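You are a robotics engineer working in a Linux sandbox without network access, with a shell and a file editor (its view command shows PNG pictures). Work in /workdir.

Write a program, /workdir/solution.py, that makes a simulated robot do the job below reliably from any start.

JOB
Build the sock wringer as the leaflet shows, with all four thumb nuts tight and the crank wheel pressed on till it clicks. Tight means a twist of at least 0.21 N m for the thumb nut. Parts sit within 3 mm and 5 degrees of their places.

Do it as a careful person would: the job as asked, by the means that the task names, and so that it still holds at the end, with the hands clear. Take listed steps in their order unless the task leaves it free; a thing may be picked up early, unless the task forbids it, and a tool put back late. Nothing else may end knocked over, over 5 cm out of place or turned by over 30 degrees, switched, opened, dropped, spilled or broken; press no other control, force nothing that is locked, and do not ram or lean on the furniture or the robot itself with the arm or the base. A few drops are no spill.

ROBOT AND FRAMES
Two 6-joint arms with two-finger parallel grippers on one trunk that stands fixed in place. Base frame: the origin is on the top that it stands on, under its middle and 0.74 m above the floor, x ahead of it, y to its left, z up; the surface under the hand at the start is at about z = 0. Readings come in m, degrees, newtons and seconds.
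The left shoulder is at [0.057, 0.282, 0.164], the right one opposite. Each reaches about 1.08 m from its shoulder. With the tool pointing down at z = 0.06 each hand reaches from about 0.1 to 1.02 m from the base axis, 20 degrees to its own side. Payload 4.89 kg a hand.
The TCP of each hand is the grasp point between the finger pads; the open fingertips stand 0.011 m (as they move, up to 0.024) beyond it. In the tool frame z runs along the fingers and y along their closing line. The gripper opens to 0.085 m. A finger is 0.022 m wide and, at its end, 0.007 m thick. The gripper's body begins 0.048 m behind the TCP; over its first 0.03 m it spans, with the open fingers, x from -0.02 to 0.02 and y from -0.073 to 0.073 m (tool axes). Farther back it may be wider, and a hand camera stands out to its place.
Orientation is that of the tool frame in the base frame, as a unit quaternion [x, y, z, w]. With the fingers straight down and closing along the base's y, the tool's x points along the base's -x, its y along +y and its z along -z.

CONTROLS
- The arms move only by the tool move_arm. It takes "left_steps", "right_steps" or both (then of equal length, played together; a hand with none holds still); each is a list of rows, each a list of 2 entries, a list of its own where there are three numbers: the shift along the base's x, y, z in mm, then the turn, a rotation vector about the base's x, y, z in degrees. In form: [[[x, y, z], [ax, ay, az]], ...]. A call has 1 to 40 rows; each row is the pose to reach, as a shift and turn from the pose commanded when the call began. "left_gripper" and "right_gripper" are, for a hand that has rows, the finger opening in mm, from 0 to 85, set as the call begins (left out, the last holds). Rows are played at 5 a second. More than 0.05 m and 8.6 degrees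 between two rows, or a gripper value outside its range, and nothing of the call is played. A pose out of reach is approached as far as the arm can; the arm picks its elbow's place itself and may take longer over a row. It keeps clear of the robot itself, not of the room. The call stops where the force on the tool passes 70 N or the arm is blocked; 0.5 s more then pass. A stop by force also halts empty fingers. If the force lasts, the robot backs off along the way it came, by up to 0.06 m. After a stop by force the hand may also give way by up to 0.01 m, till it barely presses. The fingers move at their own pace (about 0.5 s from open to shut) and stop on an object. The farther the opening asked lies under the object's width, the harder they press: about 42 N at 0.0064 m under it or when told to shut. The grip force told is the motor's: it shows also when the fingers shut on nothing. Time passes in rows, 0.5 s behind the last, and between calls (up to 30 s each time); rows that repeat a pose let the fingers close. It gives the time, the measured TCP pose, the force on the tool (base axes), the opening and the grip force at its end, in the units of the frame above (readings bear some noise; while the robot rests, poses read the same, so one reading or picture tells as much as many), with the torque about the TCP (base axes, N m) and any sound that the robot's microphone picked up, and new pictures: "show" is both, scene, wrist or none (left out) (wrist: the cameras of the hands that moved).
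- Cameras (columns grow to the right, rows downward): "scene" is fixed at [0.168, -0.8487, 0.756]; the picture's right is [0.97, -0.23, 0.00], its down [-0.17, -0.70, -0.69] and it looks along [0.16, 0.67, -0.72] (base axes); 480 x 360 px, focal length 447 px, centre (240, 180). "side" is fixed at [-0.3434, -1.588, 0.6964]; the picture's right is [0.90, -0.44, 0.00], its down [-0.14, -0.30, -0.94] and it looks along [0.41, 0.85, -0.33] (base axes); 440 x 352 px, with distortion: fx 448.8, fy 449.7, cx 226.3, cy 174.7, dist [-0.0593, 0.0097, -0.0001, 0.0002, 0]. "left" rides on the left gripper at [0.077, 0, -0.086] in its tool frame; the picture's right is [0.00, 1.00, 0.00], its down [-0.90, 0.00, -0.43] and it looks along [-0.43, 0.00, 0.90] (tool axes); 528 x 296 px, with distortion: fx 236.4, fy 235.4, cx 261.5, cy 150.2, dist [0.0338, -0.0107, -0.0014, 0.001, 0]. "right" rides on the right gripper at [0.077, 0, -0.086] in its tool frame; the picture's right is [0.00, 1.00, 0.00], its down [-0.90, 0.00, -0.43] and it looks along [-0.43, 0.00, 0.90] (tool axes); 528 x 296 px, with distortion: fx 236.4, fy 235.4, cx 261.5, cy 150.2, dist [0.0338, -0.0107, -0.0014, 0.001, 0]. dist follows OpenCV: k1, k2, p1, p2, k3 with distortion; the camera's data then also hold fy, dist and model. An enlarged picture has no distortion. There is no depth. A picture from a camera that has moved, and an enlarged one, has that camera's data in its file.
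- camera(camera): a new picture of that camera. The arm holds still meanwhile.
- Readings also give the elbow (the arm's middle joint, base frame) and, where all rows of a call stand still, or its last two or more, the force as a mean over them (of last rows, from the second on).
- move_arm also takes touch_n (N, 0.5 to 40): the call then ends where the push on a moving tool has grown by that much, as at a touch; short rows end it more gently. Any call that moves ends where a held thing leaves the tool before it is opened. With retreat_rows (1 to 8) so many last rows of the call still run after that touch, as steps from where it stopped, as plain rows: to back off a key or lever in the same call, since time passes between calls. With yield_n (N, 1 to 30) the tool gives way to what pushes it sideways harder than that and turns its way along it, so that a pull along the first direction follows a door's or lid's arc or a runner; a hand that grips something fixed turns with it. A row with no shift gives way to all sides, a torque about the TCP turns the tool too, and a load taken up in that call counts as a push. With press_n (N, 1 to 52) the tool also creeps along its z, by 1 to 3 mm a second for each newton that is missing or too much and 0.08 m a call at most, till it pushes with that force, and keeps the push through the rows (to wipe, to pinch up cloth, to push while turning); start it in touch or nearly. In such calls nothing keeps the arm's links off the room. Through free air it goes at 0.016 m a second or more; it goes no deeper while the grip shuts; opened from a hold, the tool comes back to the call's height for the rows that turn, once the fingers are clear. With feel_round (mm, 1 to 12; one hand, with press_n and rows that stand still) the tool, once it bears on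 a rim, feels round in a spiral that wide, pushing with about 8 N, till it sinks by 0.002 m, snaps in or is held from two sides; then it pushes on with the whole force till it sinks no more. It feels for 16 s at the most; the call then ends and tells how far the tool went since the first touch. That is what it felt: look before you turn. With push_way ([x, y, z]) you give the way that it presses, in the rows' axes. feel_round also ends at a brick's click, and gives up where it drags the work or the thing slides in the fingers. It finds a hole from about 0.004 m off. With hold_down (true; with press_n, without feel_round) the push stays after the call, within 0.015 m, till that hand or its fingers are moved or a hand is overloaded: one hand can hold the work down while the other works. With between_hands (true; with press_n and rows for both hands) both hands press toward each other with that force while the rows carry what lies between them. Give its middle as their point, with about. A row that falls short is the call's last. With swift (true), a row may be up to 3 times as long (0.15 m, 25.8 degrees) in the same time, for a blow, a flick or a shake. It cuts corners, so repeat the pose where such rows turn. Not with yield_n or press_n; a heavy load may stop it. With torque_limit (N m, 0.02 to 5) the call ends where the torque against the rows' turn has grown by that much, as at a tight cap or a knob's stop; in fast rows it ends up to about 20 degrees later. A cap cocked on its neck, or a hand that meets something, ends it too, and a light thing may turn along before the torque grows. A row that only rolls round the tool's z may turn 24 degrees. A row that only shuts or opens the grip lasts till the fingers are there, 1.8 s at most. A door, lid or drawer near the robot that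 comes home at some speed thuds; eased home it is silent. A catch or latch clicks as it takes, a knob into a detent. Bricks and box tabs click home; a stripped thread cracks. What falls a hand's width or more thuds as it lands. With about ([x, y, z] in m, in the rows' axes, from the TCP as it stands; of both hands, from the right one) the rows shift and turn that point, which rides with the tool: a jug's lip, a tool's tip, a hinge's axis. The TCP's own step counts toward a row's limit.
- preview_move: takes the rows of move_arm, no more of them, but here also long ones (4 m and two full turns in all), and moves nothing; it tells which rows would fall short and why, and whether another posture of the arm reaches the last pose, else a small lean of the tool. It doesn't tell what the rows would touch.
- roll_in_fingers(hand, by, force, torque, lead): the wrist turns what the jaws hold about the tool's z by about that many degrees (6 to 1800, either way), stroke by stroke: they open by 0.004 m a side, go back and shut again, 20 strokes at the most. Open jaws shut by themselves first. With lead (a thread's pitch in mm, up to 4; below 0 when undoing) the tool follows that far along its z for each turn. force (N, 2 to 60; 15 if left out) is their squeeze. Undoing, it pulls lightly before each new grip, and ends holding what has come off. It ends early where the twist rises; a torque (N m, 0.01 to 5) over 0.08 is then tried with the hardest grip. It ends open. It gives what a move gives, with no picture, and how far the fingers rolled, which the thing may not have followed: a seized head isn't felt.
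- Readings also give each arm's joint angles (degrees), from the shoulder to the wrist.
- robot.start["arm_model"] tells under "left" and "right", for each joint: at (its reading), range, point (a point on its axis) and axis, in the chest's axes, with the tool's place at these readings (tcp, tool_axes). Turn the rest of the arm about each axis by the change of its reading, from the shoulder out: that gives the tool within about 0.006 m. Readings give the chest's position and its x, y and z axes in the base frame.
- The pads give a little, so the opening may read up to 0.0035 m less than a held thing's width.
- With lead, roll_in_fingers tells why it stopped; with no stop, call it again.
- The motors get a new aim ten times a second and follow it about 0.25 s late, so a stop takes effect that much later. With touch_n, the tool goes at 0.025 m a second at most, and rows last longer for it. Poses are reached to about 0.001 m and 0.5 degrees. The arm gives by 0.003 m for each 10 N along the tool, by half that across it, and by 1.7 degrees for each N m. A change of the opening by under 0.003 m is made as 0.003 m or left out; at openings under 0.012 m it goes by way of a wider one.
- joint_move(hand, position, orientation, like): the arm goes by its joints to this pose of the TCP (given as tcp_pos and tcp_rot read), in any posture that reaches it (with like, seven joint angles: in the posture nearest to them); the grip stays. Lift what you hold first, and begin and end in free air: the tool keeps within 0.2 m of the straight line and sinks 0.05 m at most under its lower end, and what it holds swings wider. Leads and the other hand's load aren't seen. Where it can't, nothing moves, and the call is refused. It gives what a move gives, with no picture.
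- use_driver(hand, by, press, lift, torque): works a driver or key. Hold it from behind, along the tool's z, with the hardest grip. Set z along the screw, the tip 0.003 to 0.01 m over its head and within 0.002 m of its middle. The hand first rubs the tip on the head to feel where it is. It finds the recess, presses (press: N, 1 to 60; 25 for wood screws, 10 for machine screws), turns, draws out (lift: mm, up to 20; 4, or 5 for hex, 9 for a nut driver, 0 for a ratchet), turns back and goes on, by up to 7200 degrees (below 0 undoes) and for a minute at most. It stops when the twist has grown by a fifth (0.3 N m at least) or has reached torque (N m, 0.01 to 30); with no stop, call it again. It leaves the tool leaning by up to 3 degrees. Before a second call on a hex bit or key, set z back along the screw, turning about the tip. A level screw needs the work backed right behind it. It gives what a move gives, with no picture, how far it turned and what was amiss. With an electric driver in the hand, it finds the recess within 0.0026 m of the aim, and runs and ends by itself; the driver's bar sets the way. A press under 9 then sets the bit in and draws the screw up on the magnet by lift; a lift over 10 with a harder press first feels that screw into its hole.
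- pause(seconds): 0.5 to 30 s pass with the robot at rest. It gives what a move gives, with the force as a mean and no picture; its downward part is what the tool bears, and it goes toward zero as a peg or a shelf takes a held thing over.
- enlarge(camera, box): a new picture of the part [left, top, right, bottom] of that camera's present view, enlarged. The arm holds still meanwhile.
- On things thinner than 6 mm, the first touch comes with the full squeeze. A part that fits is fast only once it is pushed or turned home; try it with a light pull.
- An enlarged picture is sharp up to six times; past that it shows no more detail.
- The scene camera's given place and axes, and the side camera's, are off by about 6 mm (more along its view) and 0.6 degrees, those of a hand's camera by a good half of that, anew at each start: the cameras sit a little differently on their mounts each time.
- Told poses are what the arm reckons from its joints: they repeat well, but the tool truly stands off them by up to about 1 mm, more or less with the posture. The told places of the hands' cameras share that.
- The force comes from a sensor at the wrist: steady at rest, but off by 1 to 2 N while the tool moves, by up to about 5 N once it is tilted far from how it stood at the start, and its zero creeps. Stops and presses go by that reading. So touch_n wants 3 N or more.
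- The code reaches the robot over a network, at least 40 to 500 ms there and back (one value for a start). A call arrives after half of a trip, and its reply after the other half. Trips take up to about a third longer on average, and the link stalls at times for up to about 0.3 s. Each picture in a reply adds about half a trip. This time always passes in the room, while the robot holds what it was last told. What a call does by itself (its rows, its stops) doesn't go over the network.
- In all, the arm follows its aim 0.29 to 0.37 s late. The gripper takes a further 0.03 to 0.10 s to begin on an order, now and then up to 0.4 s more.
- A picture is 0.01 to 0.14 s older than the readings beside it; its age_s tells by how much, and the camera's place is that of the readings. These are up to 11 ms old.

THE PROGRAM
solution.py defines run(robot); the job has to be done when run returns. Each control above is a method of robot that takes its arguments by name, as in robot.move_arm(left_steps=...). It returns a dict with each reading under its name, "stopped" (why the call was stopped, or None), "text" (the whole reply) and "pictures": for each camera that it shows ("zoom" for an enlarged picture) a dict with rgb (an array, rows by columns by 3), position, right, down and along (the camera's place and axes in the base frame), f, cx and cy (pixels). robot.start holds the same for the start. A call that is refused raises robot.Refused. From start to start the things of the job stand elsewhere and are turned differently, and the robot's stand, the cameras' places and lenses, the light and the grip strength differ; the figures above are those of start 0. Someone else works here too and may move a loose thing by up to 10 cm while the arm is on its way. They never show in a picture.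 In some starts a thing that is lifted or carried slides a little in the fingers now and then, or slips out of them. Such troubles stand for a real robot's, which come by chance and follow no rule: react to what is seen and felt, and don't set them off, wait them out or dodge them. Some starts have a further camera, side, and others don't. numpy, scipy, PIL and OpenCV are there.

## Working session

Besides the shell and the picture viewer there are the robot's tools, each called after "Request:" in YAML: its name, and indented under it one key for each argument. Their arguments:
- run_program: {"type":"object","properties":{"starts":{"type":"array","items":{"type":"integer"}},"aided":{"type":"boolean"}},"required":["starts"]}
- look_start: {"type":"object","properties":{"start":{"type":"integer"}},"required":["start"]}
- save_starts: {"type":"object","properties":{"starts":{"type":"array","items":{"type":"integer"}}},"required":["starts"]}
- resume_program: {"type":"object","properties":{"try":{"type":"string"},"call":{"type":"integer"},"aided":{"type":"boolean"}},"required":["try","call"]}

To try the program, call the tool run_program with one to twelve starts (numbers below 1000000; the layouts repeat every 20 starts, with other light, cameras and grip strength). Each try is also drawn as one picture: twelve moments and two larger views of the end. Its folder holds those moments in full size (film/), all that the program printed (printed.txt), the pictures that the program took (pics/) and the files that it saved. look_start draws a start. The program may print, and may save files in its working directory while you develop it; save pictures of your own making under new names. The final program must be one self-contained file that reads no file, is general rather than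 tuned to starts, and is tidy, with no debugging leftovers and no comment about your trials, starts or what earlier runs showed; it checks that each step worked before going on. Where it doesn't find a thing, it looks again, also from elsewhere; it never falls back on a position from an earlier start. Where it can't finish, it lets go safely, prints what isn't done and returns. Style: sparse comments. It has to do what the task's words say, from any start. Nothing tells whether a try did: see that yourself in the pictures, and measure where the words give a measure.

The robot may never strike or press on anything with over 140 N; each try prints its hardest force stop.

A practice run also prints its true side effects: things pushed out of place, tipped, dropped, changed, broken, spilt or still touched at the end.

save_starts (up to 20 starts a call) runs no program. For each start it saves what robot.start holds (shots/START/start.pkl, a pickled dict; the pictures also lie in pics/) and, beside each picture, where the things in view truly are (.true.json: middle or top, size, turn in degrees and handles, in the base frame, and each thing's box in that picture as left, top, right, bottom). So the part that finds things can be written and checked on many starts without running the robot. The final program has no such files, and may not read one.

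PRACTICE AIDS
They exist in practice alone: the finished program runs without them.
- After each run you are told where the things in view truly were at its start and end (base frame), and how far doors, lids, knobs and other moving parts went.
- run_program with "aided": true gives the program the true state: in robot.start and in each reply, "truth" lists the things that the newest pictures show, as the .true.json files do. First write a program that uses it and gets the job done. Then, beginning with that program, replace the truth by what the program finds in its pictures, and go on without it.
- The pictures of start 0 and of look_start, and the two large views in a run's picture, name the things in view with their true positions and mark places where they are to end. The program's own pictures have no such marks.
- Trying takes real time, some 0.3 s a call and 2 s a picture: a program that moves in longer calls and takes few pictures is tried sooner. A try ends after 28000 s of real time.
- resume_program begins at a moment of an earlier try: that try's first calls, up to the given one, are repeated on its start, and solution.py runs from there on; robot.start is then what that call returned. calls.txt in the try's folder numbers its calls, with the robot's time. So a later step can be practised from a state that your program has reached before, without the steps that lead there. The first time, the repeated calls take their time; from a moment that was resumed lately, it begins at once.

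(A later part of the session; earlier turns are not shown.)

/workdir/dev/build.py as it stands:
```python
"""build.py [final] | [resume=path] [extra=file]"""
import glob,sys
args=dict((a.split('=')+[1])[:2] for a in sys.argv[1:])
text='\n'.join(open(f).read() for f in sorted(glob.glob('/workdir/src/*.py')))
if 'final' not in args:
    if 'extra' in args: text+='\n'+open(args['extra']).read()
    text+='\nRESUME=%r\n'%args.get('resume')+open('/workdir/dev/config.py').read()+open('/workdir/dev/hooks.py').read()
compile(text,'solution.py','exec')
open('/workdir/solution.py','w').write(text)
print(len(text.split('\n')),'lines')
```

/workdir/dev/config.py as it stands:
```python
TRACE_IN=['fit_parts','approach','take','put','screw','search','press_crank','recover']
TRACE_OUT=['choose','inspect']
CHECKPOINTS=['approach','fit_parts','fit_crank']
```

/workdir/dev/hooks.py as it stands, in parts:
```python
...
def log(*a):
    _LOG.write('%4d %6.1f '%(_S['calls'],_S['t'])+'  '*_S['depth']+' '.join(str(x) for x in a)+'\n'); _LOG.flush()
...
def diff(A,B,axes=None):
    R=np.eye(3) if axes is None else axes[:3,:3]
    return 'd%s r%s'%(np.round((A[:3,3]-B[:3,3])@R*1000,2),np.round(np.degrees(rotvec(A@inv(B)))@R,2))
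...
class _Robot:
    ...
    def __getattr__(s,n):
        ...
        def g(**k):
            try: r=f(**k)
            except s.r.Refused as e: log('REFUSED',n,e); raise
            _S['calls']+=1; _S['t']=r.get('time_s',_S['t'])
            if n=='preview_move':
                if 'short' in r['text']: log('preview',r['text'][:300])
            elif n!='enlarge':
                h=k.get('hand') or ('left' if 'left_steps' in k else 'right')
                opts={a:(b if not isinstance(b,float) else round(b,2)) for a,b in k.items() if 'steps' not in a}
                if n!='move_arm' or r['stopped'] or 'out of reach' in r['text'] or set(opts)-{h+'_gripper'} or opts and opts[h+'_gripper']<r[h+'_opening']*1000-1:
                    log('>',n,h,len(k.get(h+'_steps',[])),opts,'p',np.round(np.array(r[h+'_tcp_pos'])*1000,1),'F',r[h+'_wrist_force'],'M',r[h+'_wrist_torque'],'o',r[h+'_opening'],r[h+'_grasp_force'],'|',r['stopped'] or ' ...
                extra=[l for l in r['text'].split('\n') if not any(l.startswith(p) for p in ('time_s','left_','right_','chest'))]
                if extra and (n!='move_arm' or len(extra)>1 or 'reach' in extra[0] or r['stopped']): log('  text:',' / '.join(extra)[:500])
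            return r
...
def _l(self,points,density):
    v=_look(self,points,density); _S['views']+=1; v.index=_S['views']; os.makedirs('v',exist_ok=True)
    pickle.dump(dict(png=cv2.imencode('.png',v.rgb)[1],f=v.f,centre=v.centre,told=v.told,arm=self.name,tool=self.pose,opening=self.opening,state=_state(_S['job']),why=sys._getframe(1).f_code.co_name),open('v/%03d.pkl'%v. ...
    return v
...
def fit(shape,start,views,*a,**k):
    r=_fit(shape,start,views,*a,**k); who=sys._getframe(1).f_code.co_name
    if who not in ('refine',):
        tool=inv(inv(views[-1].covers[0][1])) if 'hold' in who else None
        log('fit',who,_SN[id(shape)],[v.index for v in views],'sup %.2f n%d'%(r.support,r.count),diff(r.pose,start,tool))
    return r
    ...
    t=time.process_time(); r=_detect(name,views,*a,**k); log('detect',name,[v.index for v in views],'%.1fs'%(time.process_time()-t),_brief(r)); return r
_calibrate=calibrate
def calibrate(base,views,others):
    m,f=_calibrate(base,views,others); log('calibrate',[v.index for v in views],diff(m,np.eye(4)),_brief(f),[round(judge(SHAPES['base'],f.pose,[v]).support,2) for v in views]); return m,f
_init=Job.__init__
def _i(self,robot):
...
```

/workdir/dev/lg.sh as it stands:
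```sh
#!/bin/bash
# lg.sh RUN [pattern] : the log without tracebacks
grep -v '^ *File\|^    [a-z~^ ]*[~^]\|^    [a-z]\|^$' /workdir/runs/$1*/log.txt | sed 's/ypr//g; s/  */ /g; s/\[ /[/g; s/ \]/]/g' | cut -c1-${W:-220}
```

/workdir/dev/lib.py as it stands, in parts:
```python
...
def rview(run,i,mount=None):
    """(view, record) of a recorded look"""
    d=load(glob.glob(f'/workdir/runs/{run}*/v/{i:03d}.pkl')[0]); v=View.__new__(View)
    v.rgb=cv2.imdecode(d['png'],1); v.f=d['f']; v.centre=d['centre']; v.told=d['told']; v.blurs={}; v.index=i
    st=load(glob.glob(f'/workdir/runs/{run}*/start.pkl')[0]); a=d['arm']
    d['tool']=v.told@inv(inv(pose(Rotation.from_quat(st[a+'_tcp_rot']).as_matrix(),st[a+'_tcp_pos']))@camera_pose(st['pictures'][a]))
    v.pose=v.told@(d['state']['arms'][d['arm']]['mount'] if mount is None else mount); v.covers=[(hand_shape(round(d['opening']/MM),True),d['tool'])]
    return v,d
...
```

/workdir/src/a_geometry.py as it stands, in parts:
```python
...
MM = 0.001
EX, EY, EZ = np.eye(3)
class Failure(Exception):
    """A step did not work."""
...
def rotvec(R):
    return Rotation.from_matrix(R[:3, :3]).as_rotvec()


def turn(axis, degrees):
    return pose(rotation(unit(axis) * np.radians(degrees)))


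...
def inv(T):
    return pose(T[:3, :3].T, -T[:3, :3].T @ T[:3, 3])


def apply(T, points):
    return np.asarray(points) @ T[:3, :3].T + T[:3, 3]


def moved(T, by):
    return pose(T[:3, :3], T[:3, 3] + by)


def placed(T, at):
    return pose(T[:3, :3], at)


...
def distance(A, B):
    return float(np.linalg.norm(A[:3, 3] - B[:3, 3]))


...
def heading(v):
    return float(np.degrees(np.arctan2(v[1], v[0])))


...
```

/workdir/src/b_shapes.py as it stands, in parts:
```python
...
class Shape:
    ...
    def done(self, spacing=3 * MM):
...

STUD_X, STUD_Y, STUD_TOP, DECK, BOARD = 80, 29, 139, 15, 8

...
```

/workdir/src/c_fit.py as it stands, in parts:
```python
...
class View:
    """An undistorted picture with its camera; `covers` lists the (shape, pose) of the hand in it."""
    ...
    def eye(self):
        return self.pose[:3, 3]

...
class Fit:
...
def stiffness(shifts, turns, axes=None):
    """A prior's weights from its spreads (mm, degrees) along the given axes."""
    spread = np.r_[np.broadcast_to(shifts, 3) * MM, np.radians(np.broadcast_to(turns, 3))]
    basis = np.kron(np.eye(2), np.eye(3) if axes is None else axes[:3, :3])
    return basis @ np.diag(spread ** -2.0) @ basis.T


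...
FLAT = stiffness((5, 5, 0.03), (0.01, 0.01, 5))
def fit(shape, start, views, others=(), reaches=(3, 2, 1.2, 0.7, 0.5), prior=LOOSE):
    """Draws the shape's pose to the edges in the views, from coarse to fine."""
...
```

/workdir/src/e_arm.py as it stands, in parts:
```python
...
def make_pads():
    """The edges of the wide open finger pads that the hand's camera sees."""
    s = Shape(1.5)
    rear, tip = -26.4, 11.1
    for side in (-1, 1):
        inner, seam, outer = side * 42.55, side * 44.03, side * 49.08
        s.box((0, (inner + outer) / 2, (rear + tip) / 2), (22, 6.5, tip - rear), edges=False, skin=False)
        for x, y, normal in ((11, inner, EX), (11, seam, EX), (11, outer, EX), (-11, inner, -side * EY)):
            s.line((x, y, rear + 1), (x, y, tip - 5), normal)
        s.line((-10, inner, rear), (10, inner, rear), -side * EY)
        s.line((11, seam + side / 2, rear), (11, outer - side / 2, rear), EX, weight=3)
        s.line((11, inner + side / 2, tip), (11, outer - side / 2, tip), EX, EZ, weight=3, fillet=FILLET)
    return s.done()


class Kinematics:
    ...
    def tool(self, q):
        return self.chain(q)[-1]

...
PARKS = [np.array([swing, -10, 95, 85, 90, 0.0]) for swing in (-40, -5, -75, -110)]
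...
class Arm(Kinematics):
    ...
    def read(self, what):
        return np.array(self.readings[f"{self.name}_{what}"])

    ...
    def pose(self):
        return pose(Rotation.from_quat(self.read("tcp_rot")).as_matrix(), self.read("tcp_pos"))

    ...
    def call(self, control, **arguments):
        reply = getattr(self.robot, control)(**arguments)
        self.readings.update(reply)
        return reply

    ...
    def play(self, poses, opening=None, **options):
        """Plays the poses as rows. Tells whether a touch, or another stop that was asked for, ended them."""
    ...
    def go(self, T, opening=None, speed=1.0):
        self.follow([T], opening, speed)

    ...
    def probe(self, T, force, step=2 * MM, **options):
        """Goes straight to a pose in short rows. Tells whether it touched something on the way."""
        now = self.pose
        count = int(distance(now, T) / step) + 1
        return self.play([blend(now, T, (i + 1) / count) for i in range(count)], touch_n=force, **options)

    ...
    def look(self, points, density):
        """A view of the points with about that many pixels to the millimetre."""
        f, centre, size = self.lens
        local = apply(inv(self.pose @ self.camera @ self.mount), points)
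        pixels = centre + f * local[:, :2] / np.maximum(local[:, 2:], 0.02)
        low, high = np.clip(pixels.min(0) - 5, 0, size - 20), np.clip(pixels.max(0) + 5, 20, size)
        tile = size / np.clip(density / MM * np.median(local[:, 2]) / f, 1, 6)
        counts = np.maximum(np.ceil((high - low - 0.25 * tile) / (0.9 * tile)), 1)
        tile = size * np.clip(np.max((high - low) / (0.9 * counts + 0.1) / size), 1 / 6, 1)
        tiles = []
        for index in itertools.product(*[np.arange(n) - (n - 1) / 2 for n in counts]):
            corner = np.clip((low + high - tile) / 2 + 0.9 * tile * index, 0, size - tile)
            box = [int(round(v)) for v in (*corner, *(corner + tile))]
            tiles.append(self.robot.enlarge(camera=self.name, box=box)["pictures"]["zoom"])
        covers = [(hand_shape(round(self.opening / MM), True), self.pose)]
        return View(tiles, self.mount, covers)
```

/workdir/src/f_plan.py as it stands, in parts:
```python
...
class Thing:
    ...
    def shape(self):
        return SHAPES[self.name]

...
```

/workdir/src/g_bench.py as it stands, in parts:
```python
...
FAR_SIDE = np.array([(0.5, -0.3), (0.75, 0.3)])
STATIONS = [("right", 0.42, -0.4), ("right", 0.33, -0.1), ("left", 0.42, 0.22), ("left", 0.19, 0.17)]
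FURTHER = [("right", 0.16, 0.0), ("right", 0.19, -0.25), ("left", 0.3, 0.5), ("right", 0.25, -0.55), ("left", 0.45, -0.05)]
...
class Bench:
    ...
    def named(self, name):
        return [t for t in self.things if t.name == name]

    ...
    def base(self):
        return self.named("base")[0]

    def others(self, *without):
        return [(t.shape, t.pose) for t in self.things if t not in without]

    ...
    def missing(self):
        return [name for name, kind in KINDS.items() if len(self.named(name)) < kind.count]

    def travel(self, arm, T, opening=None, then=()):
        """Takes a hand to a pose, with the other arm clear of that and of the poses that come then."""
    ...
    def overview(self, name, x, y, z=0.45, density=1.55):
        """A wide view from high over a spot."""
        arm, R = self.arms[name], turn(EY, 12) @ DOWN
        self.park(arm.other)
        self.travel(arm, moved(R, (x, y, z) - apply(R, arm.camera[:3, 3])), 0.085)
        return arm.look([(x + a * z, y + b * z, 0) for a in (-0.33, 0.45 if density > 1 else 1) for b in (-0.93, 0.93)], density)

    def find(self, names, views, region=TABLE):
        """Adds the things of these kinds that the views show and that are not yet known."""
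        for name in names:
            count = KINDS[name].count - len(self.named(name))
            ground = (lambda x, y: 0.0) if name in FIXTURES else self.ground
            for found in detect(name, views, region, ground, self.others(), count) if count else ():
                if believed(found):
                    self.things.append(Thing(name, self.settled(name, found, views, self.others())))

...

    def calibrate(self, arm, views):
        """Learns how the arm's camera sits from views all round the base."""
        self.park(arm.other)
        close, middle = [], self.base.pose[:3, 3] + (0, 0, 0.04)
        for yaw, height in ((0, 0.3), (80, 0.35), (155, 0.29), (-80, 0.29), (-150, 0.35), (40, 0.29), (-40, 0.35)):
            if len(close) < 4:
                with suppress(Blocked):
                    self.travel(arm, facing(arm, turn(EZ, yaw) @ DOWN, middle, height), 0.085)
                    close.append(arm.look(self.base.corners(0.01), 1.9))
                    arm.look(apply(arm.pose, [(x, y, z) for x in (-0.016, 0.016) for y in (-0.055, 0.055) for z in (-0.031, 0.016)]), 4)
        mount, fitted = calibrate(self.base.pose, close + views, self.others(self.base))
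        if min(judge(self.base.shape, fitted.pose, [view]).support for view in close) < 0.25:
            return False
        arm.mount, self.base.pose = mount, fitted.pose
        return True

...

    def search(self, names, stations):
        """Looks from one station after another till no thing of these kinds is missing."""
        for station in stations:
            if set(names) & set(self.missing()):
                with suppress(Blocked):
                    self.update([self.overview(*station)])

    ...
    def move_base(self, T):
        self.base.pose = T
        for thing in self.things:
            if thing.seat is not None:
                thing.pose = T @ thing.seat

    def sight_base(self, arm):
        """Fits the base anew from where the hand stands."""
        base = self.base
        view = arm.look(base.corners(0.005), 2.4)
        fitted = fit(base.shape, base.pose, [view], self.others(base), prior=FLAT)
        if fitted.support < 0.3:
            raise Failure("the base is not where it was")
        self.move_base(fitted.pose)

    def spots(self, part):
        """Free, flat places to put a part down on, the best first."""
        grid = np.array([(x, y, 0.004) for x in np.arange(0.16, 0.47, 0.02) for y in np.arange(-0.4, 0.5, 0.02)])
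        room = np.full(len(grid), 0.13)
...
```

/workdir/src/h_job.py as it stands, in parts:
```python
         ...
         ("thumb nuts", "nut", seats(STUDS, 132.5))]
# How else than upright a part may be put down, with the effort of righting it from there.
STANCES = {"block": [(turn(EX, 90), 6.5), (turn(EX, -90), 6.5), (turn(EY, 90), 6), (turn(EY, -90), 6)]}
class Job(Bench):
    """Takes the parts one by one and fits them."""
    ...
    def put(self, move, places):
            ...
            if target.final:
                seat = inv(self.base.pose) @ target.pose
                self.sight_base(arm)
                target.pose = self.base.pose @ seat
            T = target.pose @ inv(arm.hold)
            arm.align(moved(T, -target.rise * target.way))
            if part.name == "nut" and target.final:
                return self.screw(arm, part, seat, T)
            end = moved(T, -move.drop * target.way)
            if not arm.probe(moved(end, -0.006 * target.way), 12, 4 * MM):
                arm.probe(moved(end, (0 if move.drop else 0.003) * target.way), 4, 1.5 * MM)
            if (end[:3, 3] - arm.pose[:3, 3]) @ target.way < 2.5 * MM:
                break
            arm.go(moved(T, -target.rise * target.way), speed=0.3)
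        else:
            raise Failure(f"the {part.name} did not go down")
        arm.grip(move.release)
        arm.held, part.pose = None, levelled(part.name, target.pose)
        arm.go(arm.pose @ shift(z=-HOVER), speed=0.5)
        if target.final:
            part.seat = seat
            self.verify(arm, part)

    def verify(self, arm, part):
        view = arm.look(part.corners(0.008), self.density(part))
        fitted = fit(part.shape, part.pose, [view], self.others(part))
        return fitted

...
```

```bash
cd /workdir; python3 - <<'EOF'
p='src/e_arm.py'; s=open(p).read()
s=s.replace("fillet=FILLET)\n    return s.done()\n",'''fillet=5)
    return s.done()


PADS = make_pads()


def find_pads(view, tool):
    """Fits the pads to a view whose camera may sit some millimetres off its told place."""
    best = Fit(tool)
    for span, count, reaches in ((5, 4, (2.5, 1.5, 0.8, 0.4)), (1.4, 3, (1, 0.6, 0.4))):
        grid = itertools.product(np.linspace(-span, span, count) * MM, repeat=3)
        starts = [moved(best.pose, view.pose[:3, :3] @ step) for step in grid]
        best = max((fit(PADS, T, [view], (), reaches, stiffness(3, 0.3)) for T in starts), key=lambda f: f.support)
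    return fit(PADS, best.pose, [view], (), (0.5, 0.3, 0.3), stiffness(20, 2))
''')
s=s.replace('''        f, centre, size = self.lens
''','''        self.call("pause", seconds=0.5)
        f, centre, size = self.lens
''')
s=s.replace('''        return View(tiles, self.mount, covers)
''','''        return View(tiles, self.mount, covers)

    def calibrate(self):
        """Learns how the camera sits on its mount from a view of the open fingers."""
        self.mount = np.eye(4)
        view = self.look(apply(self.pose, PADS.cloud * 1.1), 4.5)
        view.covers = []
        pads = find_pads(view, self.pose)
        if pads.support > 0.6:
            self.mount = inv(view.pose) @ self.pose @ inv(pads.pose) @ view.pose
        return pads.support > 0.6
''')
open(p,'w').write(s)
EOF
cat > dev/t28.py <<'EOF'
exec(open('/workdir/dev/lib.py').read())
rng=np.random.default_rng(0); R=[]
for run in ('018_start5','018_start12','018_start15','018_start18'):
    for ids in ([7,9,11,13],[15,17,19,21]):
        out=[]
        for i in ids:
            E=pose(at=rng.normal(0,1.5*MM,3)); v,d=rview(run,i,E); v.covers=[]; t=time.time(); tool=d['tool']
            f=find_pads(v,tool); M=E@inv(v.pose)@tool@inv(f.pose)@v.pose; out.append(np.r_[M[:3,3]*1000,np.degrees(rotvec(M)),f.support])
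        print(run[9:],np.round(np.mean(out,0),2),np.round(np.ptp(out,axis=0),2),'%.1fs'%(time.time()-t)); R.append(np.mean(out,0))
print(np.mean(R,0))
EOF
python3 dev/t28.py
```

```text
5 [ 1.47 -3.97 -1.04 -0.04 -0.23  0.21  0.89] [0.09 0.25 0.08 0.16 0.04 0.02 0.1 ] 0.9s
5 [-0.36  2.86 -3.43 -0.07 -0.05  0.12  0.88] [0.14 0.24 0.08 0.15 0.06 0.04 0.11] 0.9s
12 [-1.3   1.68  1.48  0.    0.17 -0.17  0.9 ] [0.14 0.23 0.05 0.15 0.05 0.04 0.05] 0.9s
12 [ 0.97 -0.35 -4.18  0.18 -0.13  0.02  0.88] [0.17 0.17 0.05 0.11 0.05 0.07 0.04] 1.0s
15 [-2.47  1.27 -4.29  0.09 -0.1  -0.23  0.89] [0.1  0.31 0.05 0.18 0.05 0.05 0.05] 1.0s
15 [ 0.19  0.7   1.6  -0.08 -0.2   0.08  0.86] [0.3  0.19 0.06 0.13 0.12 0.06 0.1 ] 0.9s
18 [-1.37  0.27  3.7  -0.07 -0.24 -0.32  0.89] [0.18 0.2  0.06 0.14 0.07 0.04 0.08] 0.9s
18 [-1.82  1.02  0.52 -0.35  0.17 -0.18  0.87] [0.23 0.36 0.04 0.23 0.08 0.07 0.13] 0.9s
[-0.5878  0.4349 -0.7052 -0.0419 -0.0759 -0.0596  0.8832]
```

```bash
cd /workdir; python3 - <<'EOF'
p='src/g_bench.py'; s=open(p).read()
a=s.index('    def calibrate(self, arm, views):'); b=s.index('    def search(self, names, stations):')
s=s[:a]+'''    def calibrate(self, arm):
        arm.go(placed(arm.pose, (*arm.pose[:2, 3], max(0.38, arm.pose[2, 3]))), 0.085)
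        for park in PARKS:
            if arm.calibrate():
                return
            with suppress(Blocked):
                self.travel(arm, arm.tool(park))
        raise Failure(f"the {arm.name} camera does not show the fingers")

    def survey(self):
        for arm in self.arms.values():
            self.calibrate(arm)
        for x, y in ((0.5, -0.05), (0.45, -0.15), (0.52, 0.05)):
            self.things = []
            ahead = self.overview("right", x, y, 0.55, 0.5)
            views = [self.overview(*station) for station in STATIONS]
            self.find(["leaflet"], [ahead], FAR_SIDE)
            self.find(self.missing(), views)
            self.search(self.missing(), FURTHER)
            if self.named("base") and self.named("leaflet"):
                return
        raise Failure("the base and the leaflet were not found")

'''+s[b:]
s=s.replace('''        fitted = fit(base.shape, base.pose, [view], self.others(base), prior=FLAT)
        if fitted.support < 0.3:
            raise Failure("the base is not where it was")
        self.move_base(fitted.pose)
''','''        fitted = fit(base.shape, base.pose, [view], self.others(base), prior=FLAT)
        if fitted.support < 0.3:
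            raise Failure("the base is not where it was")
        # A slight lean is the camera's or the arm's error: it is taken out about the studs' tips.
        T = fit(base.shape, fitted.pose, [view], self.others(base), (1, 0.7, 0.5), stiffness((3, 3, 1), (0.2, 0.2, 1))).pose
        tips = apply(T, (0, 0, LEDGE * MM))
        self.move_base(placed(turn(EZ, heading(T[:3, 0])), tips - LEDGE * MM * EZ))
''')
s=s.replace('''        for name in names:
            count =''','''        for name in [name for name in names if region is FAR_SIDE or name != "leaflet"]:
            count =''')
open(p,'w').write(s)
p='src/b_shapes.py'; s=open(p).read()
s=s.replace("STUD_X, STUD_Y, STUD_TOP, DECK, BOARD = 80, 29, 139, 15, 8","STUD_X, STUD_Y, STUD_TOP, LEDGE, DECK, BOARD = 80, 29, 139, 125, 15, 8")
open(p,'w').write(s)

p='src/h_job.py'; s=open(p).read()
a=s.index('            end = moved(T, -move.drop * target.way)'); b=s.index('            if (end[:3, 3] - arm.pose[:3, 3])')
s=s[:a]+'''            end = moved(T, -move.drop * target.way)
            if target.final and part.name in THREADED:
                self.thread(arm, end)
            if distance(arm.pose, end) < 0.008 or not arm.probe(placed(arm.pose, (*arm.pose[:2, 3], end[2, 3] + 0.006)), 12, 4 * MM):
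                arm.probe(placed(arm.pose, (*arm.pose[:2, 3], end[2, 3] - (0 if move.drop else 0.003))), 4, 1.5 * MM)
'''+s[b:]
s=s.replace('''    def verify(self''','''    def thread(self, arm, end):
        """Gets the held part past the studs' tips and the step under their threads."""
        def bottom():
            return apply(arm.pose @ arm.hold, arm.held.shape.cloud)[:, 2].min() - self.base.pose[2, 3]

        arm.probe(moved(arm.pose, ((LEDGE - 5) * MM - bottom()) * EZ), 5, 2 * MM)
        for yaw in (0, 0, 0.7, -1.4, 0.7):
            if bottom() < (LEDGE - 3) * MM:
                return
            log('bottom', bottom(), diff(arm.pose, end, arm.pose))
            if yaw:
                arm.go(placed(turn(EZ, yaw) @ arm.pose, arm.pose[:3, 3] + MM * EZ))
            arm.play([arm.pose] * 3, press_n=7, feel_round=2 if bottom() < (LEDGE + 4) * MM else 4, push_way=[0, 0, -1])
            log('bottom', bottom(), diff(arm.pose, end, arm.pose))

    def verify(self''')
s=s.replace('''# How else than''','''THREADED = ("block", "plate", "spring", "bridge")
# How else than''')
open(p,'w').write(s)

p='dev/hooks.py'; s=open(p).read()
a=s.index('_calibrate=calibrate'); b=s.index('_init=Job.__init__')
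s=s[:a]+'''_find_pads=find_pads
def find_pads(view,tool):
    f=_find_pads(view,tool); log('pads',diff(inv(view.pose)@tool@inv(f.pose)@view.pose,np.eye(4)),round(f.support,2)); return f
'''+s[b:]
s=s.replace("told=v.told,","told=v.pose@inv(self.mount),").replace("elif n!='enlarge':","elif n!='enlarge' and not (n=='pause' and k['seconds']==0.5):").replace("if who not in ('refine',):","if who not in ('refine','find_pads','<genexpr>','settled'):")
open(p,'w').write(s)
EOF
python3 dev/build.py
```

```text
1892 lines
```

Request:
run_program:
  starts: [0,3,8,13]

```text
start 0: the program ran to its end; ended at 447 s after 261 calls; force stops 0; side effects: wr block0 is still touched; picture: runs/019_start0/film.png
truly, at the start (base frame, m): wringer base middle [0.34, -0.141, 0.069], turned -83.0 degrees; bearing block middle [0.411, 0.268, 0.027], turned 64.0 degrees; rubber spring middle [0.31, 0.208, 0.016], turned 0.0 degrees; bearing block middle [0.445, 0.182, 0.027], turned -90.0 degrees; rubber spring middle [0.305, 0.116, 0.016], turned 79.0 degrees; bearing block middle [0.425, 0.131, 0.027], turned 120.0 degrees; rubber spring middle [0.382, 0.192, 0.016], turned 9.0 degrees; bearing block middle [0.445, 0.074, 0.027], turned -90.0 degrees; rubber spring middle [0.48, 0.279, 0.016], turned -107.0 degrees; keeper plate middle [0.332, 0.282, 0.013], turned -2.0 degrees; keeper plate middle [0.345, 0.095, 0.013], turned 0.0 degrees; lower roller middle [0.222, -0.425, 0.026], turned 180.0 degrees; drive roller middle [0.29, -0.433, 0.026], turned 180.0 degrees; top bridge middle [0.378, -0.425, 0.019], turned -90.0 degrees; drip tray middle [0.477, -0.385, 0.013], turned -90.0 degrees; thumb nut middle [0.223, 0.245, 0.016], turned -90.0 degrees
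truly, at the end (base frame, m): wringer base middle [0.34, -0.141, 0.069], turned -83.0 degrees; bearing block middle [0.35, -0.22, 0.168], turned 97.0 degrees; bearing block middle [0.445, 0.182, 0.027], turned -90.0 degrees; bearing block middle [0.425, 0.131, 0.027], turned 120.0 degrees; bearing block middle [0.33, -0.062, 0.035], turned -83.0 degrees; rubber spring middle [0.48, 0.279, 0.016], turned -107.0 degrees; keeper plate middle [0.332, 0.282, 0.013], turned -2.0 degrees; keeper plate middle [0.345, 0.095, 0.013], turned 0.0 degrees; lower roller middle [0.222, -0.425, 0.026], turned 180.0 degrees; drive roller middle [0.29, -0.433, 0.026], turned 180.0 degrees; top bridge middle [0.378, -0.425, 0.019], turned -90.0 degrees; drip tray middle [0.341, -0.142, 0.021], turned -83.0 degrees; thumb nut middle [0.395, 0.02, 0.011], turned 7.0 degrees; crank wheel middle [0.487, -0.515, 0.032], turned -173.0 degrees; roller board middle [0.35, -0.435, 0.007], turned -90.0 degrees; wringer leaflet middle [0.615, -0.13, 0.133], turned -90.0 degrees
CRASH Failure('the block did not go down') File "solution.py", line 1712, in put
calls 261 sim 447 real 718 cpu 111

start 3: the program ran to its end; ended at 347 s after 220 calls; force stops 0; side effects: wr lower is still touched; picture: runs/019_start3/film.png
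truly, at the start (base frame, m): wringer base middle [0.38, -0.153, 0.069], turned 118.0 degrees; bearing block middle [0.486, 0.26, 0.027], turned -169.0 degrees; rubber spring middle [0.45, 0.016, 0.008], turned 176.0 degrees; bearing block middle [0.445, 0.182, 0.027], turned -90.0 degrees; rubber spring middle [0.282, 0.235, 0.016], turned -112.0 degrees; bearing block middle [0.445, 0.128, 0.027], turned -90.0 degrees; rubber spring middle [0.417, 0.031, 0.016], turned 101.0 degrees; bearing block middle [0.445, 0.074, 0.027], turned -90.0 degrees; rubber spring middle [0.383, 0.294, 0.008], turned 176.0 degrees; keeper plate middle [0.357, 0.19, 0.013], turned 19.0 degrees; keeper plate middle [0.345, 0.095, 0.013], turned 0.0 degrees; lower roller middle [0.222, -0.425, 0.026], turned -180.0 degrees; drive roller middle [0.29, -0.433, 0.026], turned -180.0 degrees; top bridge middle [0.378, -0.425, 0.019], turned -90.0 degrees; drip tray middle [0.477, -0.385, 0.013], turned -90.0 degrees; thumb nut middle [0.223, 0.245, 0.016], turned -90.0 degrees
truly, at the end (base frame, m): wringer base middle [0.38, -0.153, 0.069], turned 118.0 degrees; bearing block middle [0.486, 0.26, 0.027], turned -170.0 degrees; rubber spring middle [0.45, 0.016, 0.008], turned 176.0 degrees; bearing block middle [0.342, -0.082, 0.035], turned -62.0 degrees; rubber spring middle [0.282, 0.235, 0.016], turned -112.0 degrees; bearing block middle [0.419, -0.222, 0.035], turned -62.0 degrees; rubber spring middle [0.417, 0.031, 0.016], turned 101.0 degrees; bearing block middle [0.445, 0.074, 0.027], turned -90.0 degrees; keeper plate middle [0.357, 0.19, 0.013], turned 18.0 degrees; keeper plate middle [0.345, 0.095, 0.013], turned 0.0 degrees; lower roller middle [0.386, -0.158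, 0.143], turned -27.0 degrees; drive roller middle [0.291, -0.433, 0.026], turned -180.0 degrees; top bridge middle [0.378, -0.425, 0.019], turned -90.0 degrees; drip tray middle [0.381, -0.152, 0.021], turned -62.0 degrees; thumb nut middle [0.223, 0.245, 0.016], turned -90.0 degrees; thumb nut middle [0.139, 0.281, 0.008], turned -160.0 degrees
CRASH Failure('the lower roller slipped out') File "solution.py", line 1685, in check_hold
calls 220 sim 347 real 593 cpu 120

start 8: the program ran to its end; ended at 410 s after 271 calls; force stops 0; side effects: none; picture: runs/019_start8/film.png
truly, at the start (base frame, m): wringer base middle [0.368, -0.097, 0.069], turned 69.0 degrees; bearing block middle [0.453, 0.321, 0.027], turned -97.0 degrees; rubber spring middle [0.301, 0.317, 0.016], turned 118.0 degrees; bearing block middle [0.417, 0.227, 0.027], turned 83.0 degrees; rubber spring middle [0.493, 0.254, 0.016], turned 164.0 degrees; bearing block middle [0.445, 0.178, 0.027], turned -90.0 degrees; rubber spring middle [0.483, 0.071, 0.008], turned 144.0 degrees; bearing block middle [0.422, 0.081, 0.027], turned 139.0 degrees; rubber spring middle [0.279, 0.118, 0.016], turned -90.0 degrees; keeper plate middle [0.322, 0.235, 0.013], turned -104.0 degrees; keeper plate middle [0.345, 0.145, 0.013], turned 0.0 degrees; lower roller middle [0.222, -0.375, 0.026], turned 180.0 degrees; drive roller middle [0.29, -0.383, 0.026], turned 180.0 degrees; top bridge middle [0.378, -0.375, 0.019], turned -90.0 degrees; drip tray middle [0.477, -0.335, 0.013], turned -90.0 degrees; thumb nut middle [0.241, 0.287, 0.016], turned 66.0 degrees
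truly, at the end (base frame, m): wringer base middle [0.368, -0.097, 0.069], turned 69.0 degrees; bearing block middle [0.397, -0.023, 0.035], turned -111.0 degrees; rubber spring middle [0.301, 0.317, 0.016], turned 118.0 degrees; bearing block middle [0.339, -0.171, 0.035], turned 69.0 degrees; rubber spring middle [0.493, 0.254, 0.016], turned 164.0 degrees; bearing block middle [0.445, 0.178, 0.027], turned -90.0 degrees; rubber spring middle [0.483, 0.071, 0.008], turned 144.0 degrees; bearing block middle [0.422, 0.081, 0.027], turned 139.0 degrees; rubber spring middle [0.279, 0.118, 0.016], turned -90.0 degrees; keeper plate middle [0.322, 0.235, 0.013], turned -104.0 degrees; keeper plate middle [0.345, 0.145, 0.013], turned 0.0 degrees; lower roller middle [0.222, -0.375, 0.026], turned 180.0 degrees; drive roller middle [0.29, -0.383, 0.026], turned 180.0 degrees; top bridge middle [0.378, -0.375, 0.019], turned -90.0 degrees; drip tray middle [0.369, -0.096, 0.021], turned -111.0 degrees; thumb nut middle [0.241, 0.287, 0.016], turned 66.0 degrees
CRASH Failure('the lower roller could not be fitted') File "solution.py", line 1758, in fit_parts
calls 271 sim 409 real 635 cpu 167

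start 13: the program ran to its end; ended at 286 s after 186 calls; force stops 0; side effects: wr lower is still touched; picture: runs/019_start13/film.png
truly, at the start (base frame, m): wringer base middle [0.377, -0.132, 0.069], turned -97.0 degrees; bearing block middle [0.41, 0.243, 0.027], turned -143.0 degrees; rubber spring middle [0.341, 0.177, 0.016], turned -56.0 degrees; bearing block middle [0.445, 0.182, 0.027], turned -90.0 degrees; rubber spring middle [0.343, 0.297, 0.008], turned -180.0 degrees; bearing block middle [0.445, 0.128, 0.027], turned -90.0 degrees; rubber spring middle [0.333, 0.234, 0.016], turned -29.0 degrees; bearing block middle [0.448, 0.064, 0.027], turned -2.0 degrees; rubber spring middle [0.279, 0.068, 0.016], turned -90.0 degrees; keeper plate middle [0.473, 0.277, 0.013], turned 6.0 degrees; keeper plate middle [0.345, 0.095, 0.013], turned 0.0 degrees; lower roller middle [0.222, -0.425, 0.026], turned 180.0 degrees; drive roller middle [0.29, -0.433, 0.026], turned 180.0 degrees; top bridge middle [0.378, -0.425, 0.019], turned -90.0 degrees; drip tray middle [0.477, -0.385, 0.013], turned -90.0 degrees; thumb nut middle [0.155, 0.265, 0.008], turned 167.0 degrees
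truly, at the end (base frame, m): wringer base middle [0.377, -0.132, 0.069], turned -97.0 degrees; bearing block middle [0.386, -0.052, 0.035], turned -97.0 degrees; rubber spring middle [0.341, 0.177, 0.016], turned -56.0 degrees; bearing block middle [0.367, -0.211, 0.035], turned -97.0 degrees; rubber spring middle [0.343, 0.297, 0.008], turned -180.0 degrees; bearing block middle [0.445, 0.128, 0.027], turned -90.0 degrees; rubber spring middle [0.333, 0.234, 0.016], turned -29.0 degrees; bearing block middle [0.448, 0.064, 0.027], turned -2.0 degrees; rubber spring middle [0.279, 0.068, 0.016], turned -90.0 degrees; keeper plate middle [0.473, 0.277, 0.013], turned 6.0 degrees; keeper plate middle [0.345, 0.095, 0.013], turned 0.0 degrees; lower roller middle [0.376, -0.148, 0.134], turned -65.0 degrees; drive roller middle [0.29, -0.433, 0.026], turned 180.0 degrees; top bridge middle [0.378, -0.425, 0.019], turned -90.0 degrees; drip tray middle [0.377, -0.132, 0.021], turned -97.0 degrees; thumb nut middle [0.155, 0.265, 0.008], turned 167.0 degrees
CRASH Failure('the lower roller slipped out') File "solution.py", line 1685, in check_hold
calls 186 sim 286 real 502 cpu 118
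```

```bash
cd /workdir; W=200 dev/lg.sh 019_start0 | grep -v 'detect\|text: left j\|text: right j' | sed 's/np.float64//g' | sed -n '1,200p' | grep -n -v 'choose\|refine\|inspect' | cut -d: -f2- | tail -75
```

```text
 98 163.5 > move_arm right 33 {'touch_n': 12} p [341. -142.8 46.6] F [-0.3, 0.3, 0.3] M [-0.04, -0.04, 0.0] o 0.056 20.0 | 
 99 165.2 > move_arm right 7 {'touch_n': 4} p [341.2 -142.8 43.3] F [-0.1, 0.1, 0.5] M [-0.03, -0.03, -0.01] o 0.056 20.3 | stopped in row 4 (right hand): the force on the tool changed by as much as w
 104 171.8 fit check_hold tray [14] sup 0.85 n70 d[0.17 0.3 0.26] r[-0.01 0.09 -0.01]
 111 174.0 fit sight_base base [15] sup 0.76 n37 d[-0.5 0.16 -0.] r[0. 0. 0.15]
 111 174.0 fit sight_base base [15] sup 0.80 n39 d[0.13 -0.02 -0.3] r[0.03 -0.01 -0.12]
 115 189.6 > move_arm right 33 {'touch_n': 12} p [340.8 -142.7 46.2] F [-0.2, 0.4, 0.3] M [-0.07, -0.02, -0.01] o 0.056 20.5 | 
 116 191.3 > move_arm right 7 {'touch_n': 4} p [341. -142.7 44.1] F [-0.8, 0.8, 0.1] M [-0.1, -0.12, 0.0] o 0.056 20.0 | stopped in row 5 (right hand): the force on the tool changed by as much as was 
 121 197.9 fit check_hold tray [16] sup 0.85 n65 d[0.15 -0.12 -0.34] r[0. -0.47 -0.06]
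 128 200.2 fit sight_base base [17] sup 0.77 n37 d[0.35 -0.06 0.] r[-0. -0. -0.03]
 128 200.2 fit sight_base base [17] sup 0.79 n37 d[0.02 -0.03 0.17] r[-0. -0.02 -0.01]
 132 215.9 > move_arm right 33 {'touch_n': 12} p [341. -142.1 45.9] F [0.0, 1.0, -0.3] M [-0.14, -0.01, 0.0] o 0.056 19.9 | 
 133 217.9 > move_arm right 7 {'touch_n': 4} p [340.7 -142.1 41.1] F [-0.5, 0.5, 0.2] M [-0.04, -0.09, 0.0] o 0.056 20.0 | stopped in row 6 (right hand): the force on the tool changed by as much as wa
 138 223.4 fit verify tray [18] sup 0.91 n76 d[0.5 -0.77 2.17] r[-0.06 0.19 0.3]
 138 223.4 == checkpoint 138
 138 223.4 fit_parts block ..
 138 223.4 approach block[444.1 73.9 26.5] [-0.1 0. 0.] Move(left w18 o30 rel30 drop0 cost0.50 final lean0 at [330.2 -62.8 32.5] [7.2 0. 0.]) ..
 147 239.3 approach -> Move(left w18 o30 rel30 drop0 cost0.50 final lean0 at [330.2 -62.8 32.5] [7.2 0. 0.]) 0.4s
 147 239.3 take block[445.6 74. 26.5] [0.1 -0. 0.] Move(left w18 o30 rel30 drop0 cost0.50 final lean0 at [330.2 -62.8 32.5] [7.2 0. 0.])
 154 253.2 > move_arm left 13 {'touch_n': 7} p [446. 73.9 56.8] F [-0.3, 0.7, 0.1] M [-0.11, -0.05, 0.0] o 0.0304 0.1 | 
 155 254.9 > move_arm left 3 {'left_gripper': 10.0} p [446. 73.9 57.1] F [-0.5, 0.9, 1.7] M [-0.06, 0.08, -0.01] o 0.0181 28.7 | 
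 156 257.1 take -> True 0.0s
 156 257.1 put Move(left w18 o30 rel30 drop0 cost0.50 final lean0 at [330.2 -62.8 32.5] [7.2 0. 0.]) ..
 160 261.7 fit check_hold block [21] sup 0.91 n121 d[0.27 0.37 -0.08] r[0.02 0.15 0.01]
 165 263.9 fit sight_base base [22] sup 0.64 n255 d[1.24 0.44 0.] r[0. -0. -0.37]
 165 263.9 fit sight_base base [22] sup 0.65 n254 d[-0.02 0.05 0.07] r[0.02 -0. 0.02]
 169 274.0 > move_arm left 17 {'touch_n': 5} p [331.9 -63.2 183.7] F [-1.2, 0.4, 0.8] M [-0.08, -0.07, 0.01] o 0.0181 28.8 | stopped in row 11 (left hand): the force on the tool changed by as much as 
 169 274.0 bottom 0.13554513616780492 d[1.22 -0.45 -120.58] r[-0.11 0.04 -0.03]
 170 277.2 > move_arm left 3 {'press_n': 7, 'feel_round': 4, 'push_way': [0, 0, -1]} p [331.9 -62.9 173.6] F [-0.7, 0.5, 0.3] M [-0.02, -0.09, 0.02] o 0.0181 29.1 | stopped in row 3 (left hand): it sa
 170 277.2 bottom 0.1253764016259376 d[0.9 0.27 -110.49] r[-0.33 -0.09 -0.14]
 170 277.2 bottom 0.1253764016259376 d[0.9 0.27 -110.49] r[-0.33 -0.09 -0.14]
 171 287.3 > move_arm left 3 {'press_n': 7, 'feel_round': 2, 'push_way': [0, 0, -1]} p [331.7 -62.3 93.8] F [-0.8, 0.1, -0.2] M [-0.03, -0.12, 0.01] o 0.0181 29.0 | 
 171 287.3 bottom 0.045172079477291335 d[1.33 0.34 -30.67] r[0.08 0.74 -0.14]
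 172 289.8 > move_arm left 7 {'touch_n': 12} p [331.7 -61.9 68.4] F [-0.4, 0.4, -0.3] M [-0.06, -0.05, 0.01] o 0.0181 29.1 | 
 173 291.6 > move_arm left 6 {'touch_n': 4} p [331.8 -62.2 65.3] F [-1.2, 0.5, 0.0] M [-0.09, -0.15, 0.01] o 0.0181 29.2 | stopped in row 5 (left hand): the force on the tool changed by as much as was
 178 297.1 fit verify block [23] sup 0.91 n83 d[-1.16 0.17 2.14] r[0.15 -0.04 0.24]
 178 297.1 == checkpoint 178
 178 297.1 approach block[411.1 268.1 26.5] [-25.7 -0. 0.] Move(left w18 o30 rel30 drop0 cost0.54 final lean0 at [350.9 -221.2 32.6] [6.8 0. 0.]) ..
 186 306.7 approach -> Move(left w18 o30 rel30 drop0 cost0.54 final lean0 at [350.9 -221.2 32.6] [6.8 0. 0.]) 0.3s
 186 306.7 take block[411.5 267.7 26.5] [-25.8 -0. -0.] Move(left w18 o30 rel30 drop0 cost0.54 final lean0 at [350.9 -221.2 32.6] [6.8 0. 0.])
 193 320.4 > move_arm left 13 {'touch_n': 7} p [411.2 267.5 55.9] F [-0.4, 0.7, -0.1] M [-0.1, -0.06, 0.02] o 0.0304 0.0 | 
 194 322.1 > move_arm left 3 {'left_gripper': 10.0} p [411.3 267.6 56.] F [-0.4, 1.2, -0.2] M [-0.18, -0.06, 0.01] o 0.0181 28.8 | 
 195 324.3 take -> True 0.0s
 195 324.3 put Move(left w18 o30 rel30 drop0 cost0.54 final lean0 at [350.9 -221.2 32.6] [6.8 0. 0.]) ..
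 200 333.5 fit check_hold block [26] sup 0.88 n116 d[-0.04 -0.03 -0.14] r[0.05 0.15 -0.13]
 205 335.7 fit sight_base base [27] sup 0.63 n165 d[-1.67 0.56 0.] r[0. 0. 0.03]
 205 335.7 fit sight_base base [27] sup 0.66 n166 d[0.18 -0.08 -0.55] r[0.05 0.08 0.27]
 209 346.8 > move_arm left 16 {'touch_n': 5} p [349.3 -220.4 172.7] F [-0.7, 0.3, 1.1] M [-0.05, -0.06, 0.01] o 0.0181 29.3 | stopped in row 16 (left hand): the force on the tool changed by as much as
 209 346.8 bottom 0.12617060796912655 d[0.54 0.17 -111.31] r[0.08 -0.18 -0.31]
 210 356.1 > move_arm left 3 {'press_n': 7, 'feel_round': 2, 'push_way': [0, 0, -1]} p [349.3 -220.7 92.4] F [-0.7, 1.0, -0.2] M [-0.15, -0.1, -0.01] o 0.0181 29.2 | 
 210 356.1 bottom 0.04494627419938241 d[-0.1 -0.26 -31.01] r[0.62 -1.41 0.38]
 211 358.5 > move_arm left 7 {'touch_n': 12} p [349.4 -220.8 67.1] F [-0.2, 0.6, 0.1] M [-0.08, -0.01, 0.0] o 0.0181 29.3 | 
 212 360.2 > move_arm left 6 {'touch_n': 4} p [349.7 -220.7 64.9] F [-0.1, 0.8, 0.9] M [-0.13, 0.0, 0.01] o 0.0181 29.3 | stopped in row 5 (left hand): the force on the tool changed by as much as was 
 217 366.8 fit check_hold block [28] sup 0.91 n117 d[0.16 0.34 0.18] r[0.02 0.29 0.02]
 222 369.0 fit sight_base base [29] sup 0.67 n169 d[-0.19 0.2 -0.] r[0. 0. -0.01]
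 222 369.0 fit sight_base base [29] sup 0.72 n192 d[0.25 0.16 -0.59] r[0.02 0.06 0.22]
 226 380.2 > move_arm left 16 {'touch_n': 5} p [350. -220.5 166.6] F [-0.6, 1.0, 0.0] M [-0.14, -0.08, 0.01] o 0.0181 29.2 | 
 227 386.1 > move_arm left 25 {'touch_n': 12} p [349.9 -220.5 66.7] F [-0.2, 0.9, -0.5] M [-0.13, -0.03, 0.01] o 0.0181 29.4 | 
 228 387.9 > move_arm left 6 {'touch_n': 4} p [349.8 -220.7 64.4] F [-0.6, 0.1, 0.7] M [-0.03, -0.01, 0.02] o 0.0181 29.2 | stopped in row 5 (left hand): the force on the tool changed by as much as wa
 233 394.5 fit check_hold block [30] sup 0.91 n120 d[-0.16 0.09 0.11] r[-0.01 0.14 -0.06]
 238 396.8 fit sight_base base [31] sup 0.69 n201 d[0. 0.12 -0.] r[0. 0. -0.02]
 238 396.8 fit sight_base base [31] sup 0.70 n202 d[0.01 0.01 -0.29] r[0.03 0.03 0.01]
 242 407.9 > move_arm left 16 {'touch_n': 5} p [349.4 -221.5 165.7] F [-0.4, 0.9, 0.7] M [-0.14, -0.07, 0.0] o 0.0181 28.9 | 
 243 413.9 > move_arm left 25 {'touch_n': 12} p [349.7 -221.9 66.9] F [-0.6, 0.3, -0.2] M [-0.02, -0.09, 0.01] o 0.0181 29.5 | 
 244 415.7 > move_arm left 7 {'touch_n': 4} p [349.5 -221.7 64.1] F [-0.4, 0.4, 0.5] M [-0.1, -0.06, 0.02] o 0.0181 28.9 | stopped in row 5 (left hand): the force on the tool changed by as much as was
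 249 422.3 fit check_hold block [32] sup 0.91 n117 d[0.01 -0.25 -0.31] r[-0.06 0.04 -0.01]
 254 424.6 fit sight_base base [33] sup 0.72 n199 d[-0.03 0.02 0.] r[0. -0. -0.04]
 254 424.6 fit sight_base base [33] sup 0.71 n200 d[-0.02 0.03 0.07] r[0.03 -0. 0.01]
 258 435.8 > move_arm left 16 {'touch_n': 5} p [349.5 -220.6 166.1] F [-0.2, 0.6, 0.1] M [-0.09, -0.03, 0.0] o 0.0181 29.1 | 
 259 441.7 > move_arm left 25 {'touch_n': 12} p [349.6 -220.6 66.1] F [-0.7, 0.9, 0.1] M [-0.12, -0.1, 0.0] o 0.0181 29.0 | 
 260 443.5 > move_arm left 6 {'touch_n': 4} p [349.8 -220.3 64.4] F [-0.7, 0.6, 0.4] M [-0.06, -0.06, 0.01] o 0.0181 29.5 | stopped in row 5 (left hand): the force on the tool changed by as much as wa
 261 447.1 !! put Failure the block did not go down
 261 447.1 !! fit_parts Failure the block did not go down
 261 447.1 Traceback (most recent call last):
<run_path>.Failure: the block did not go down
 261 447.1 == checkpoint 261
```

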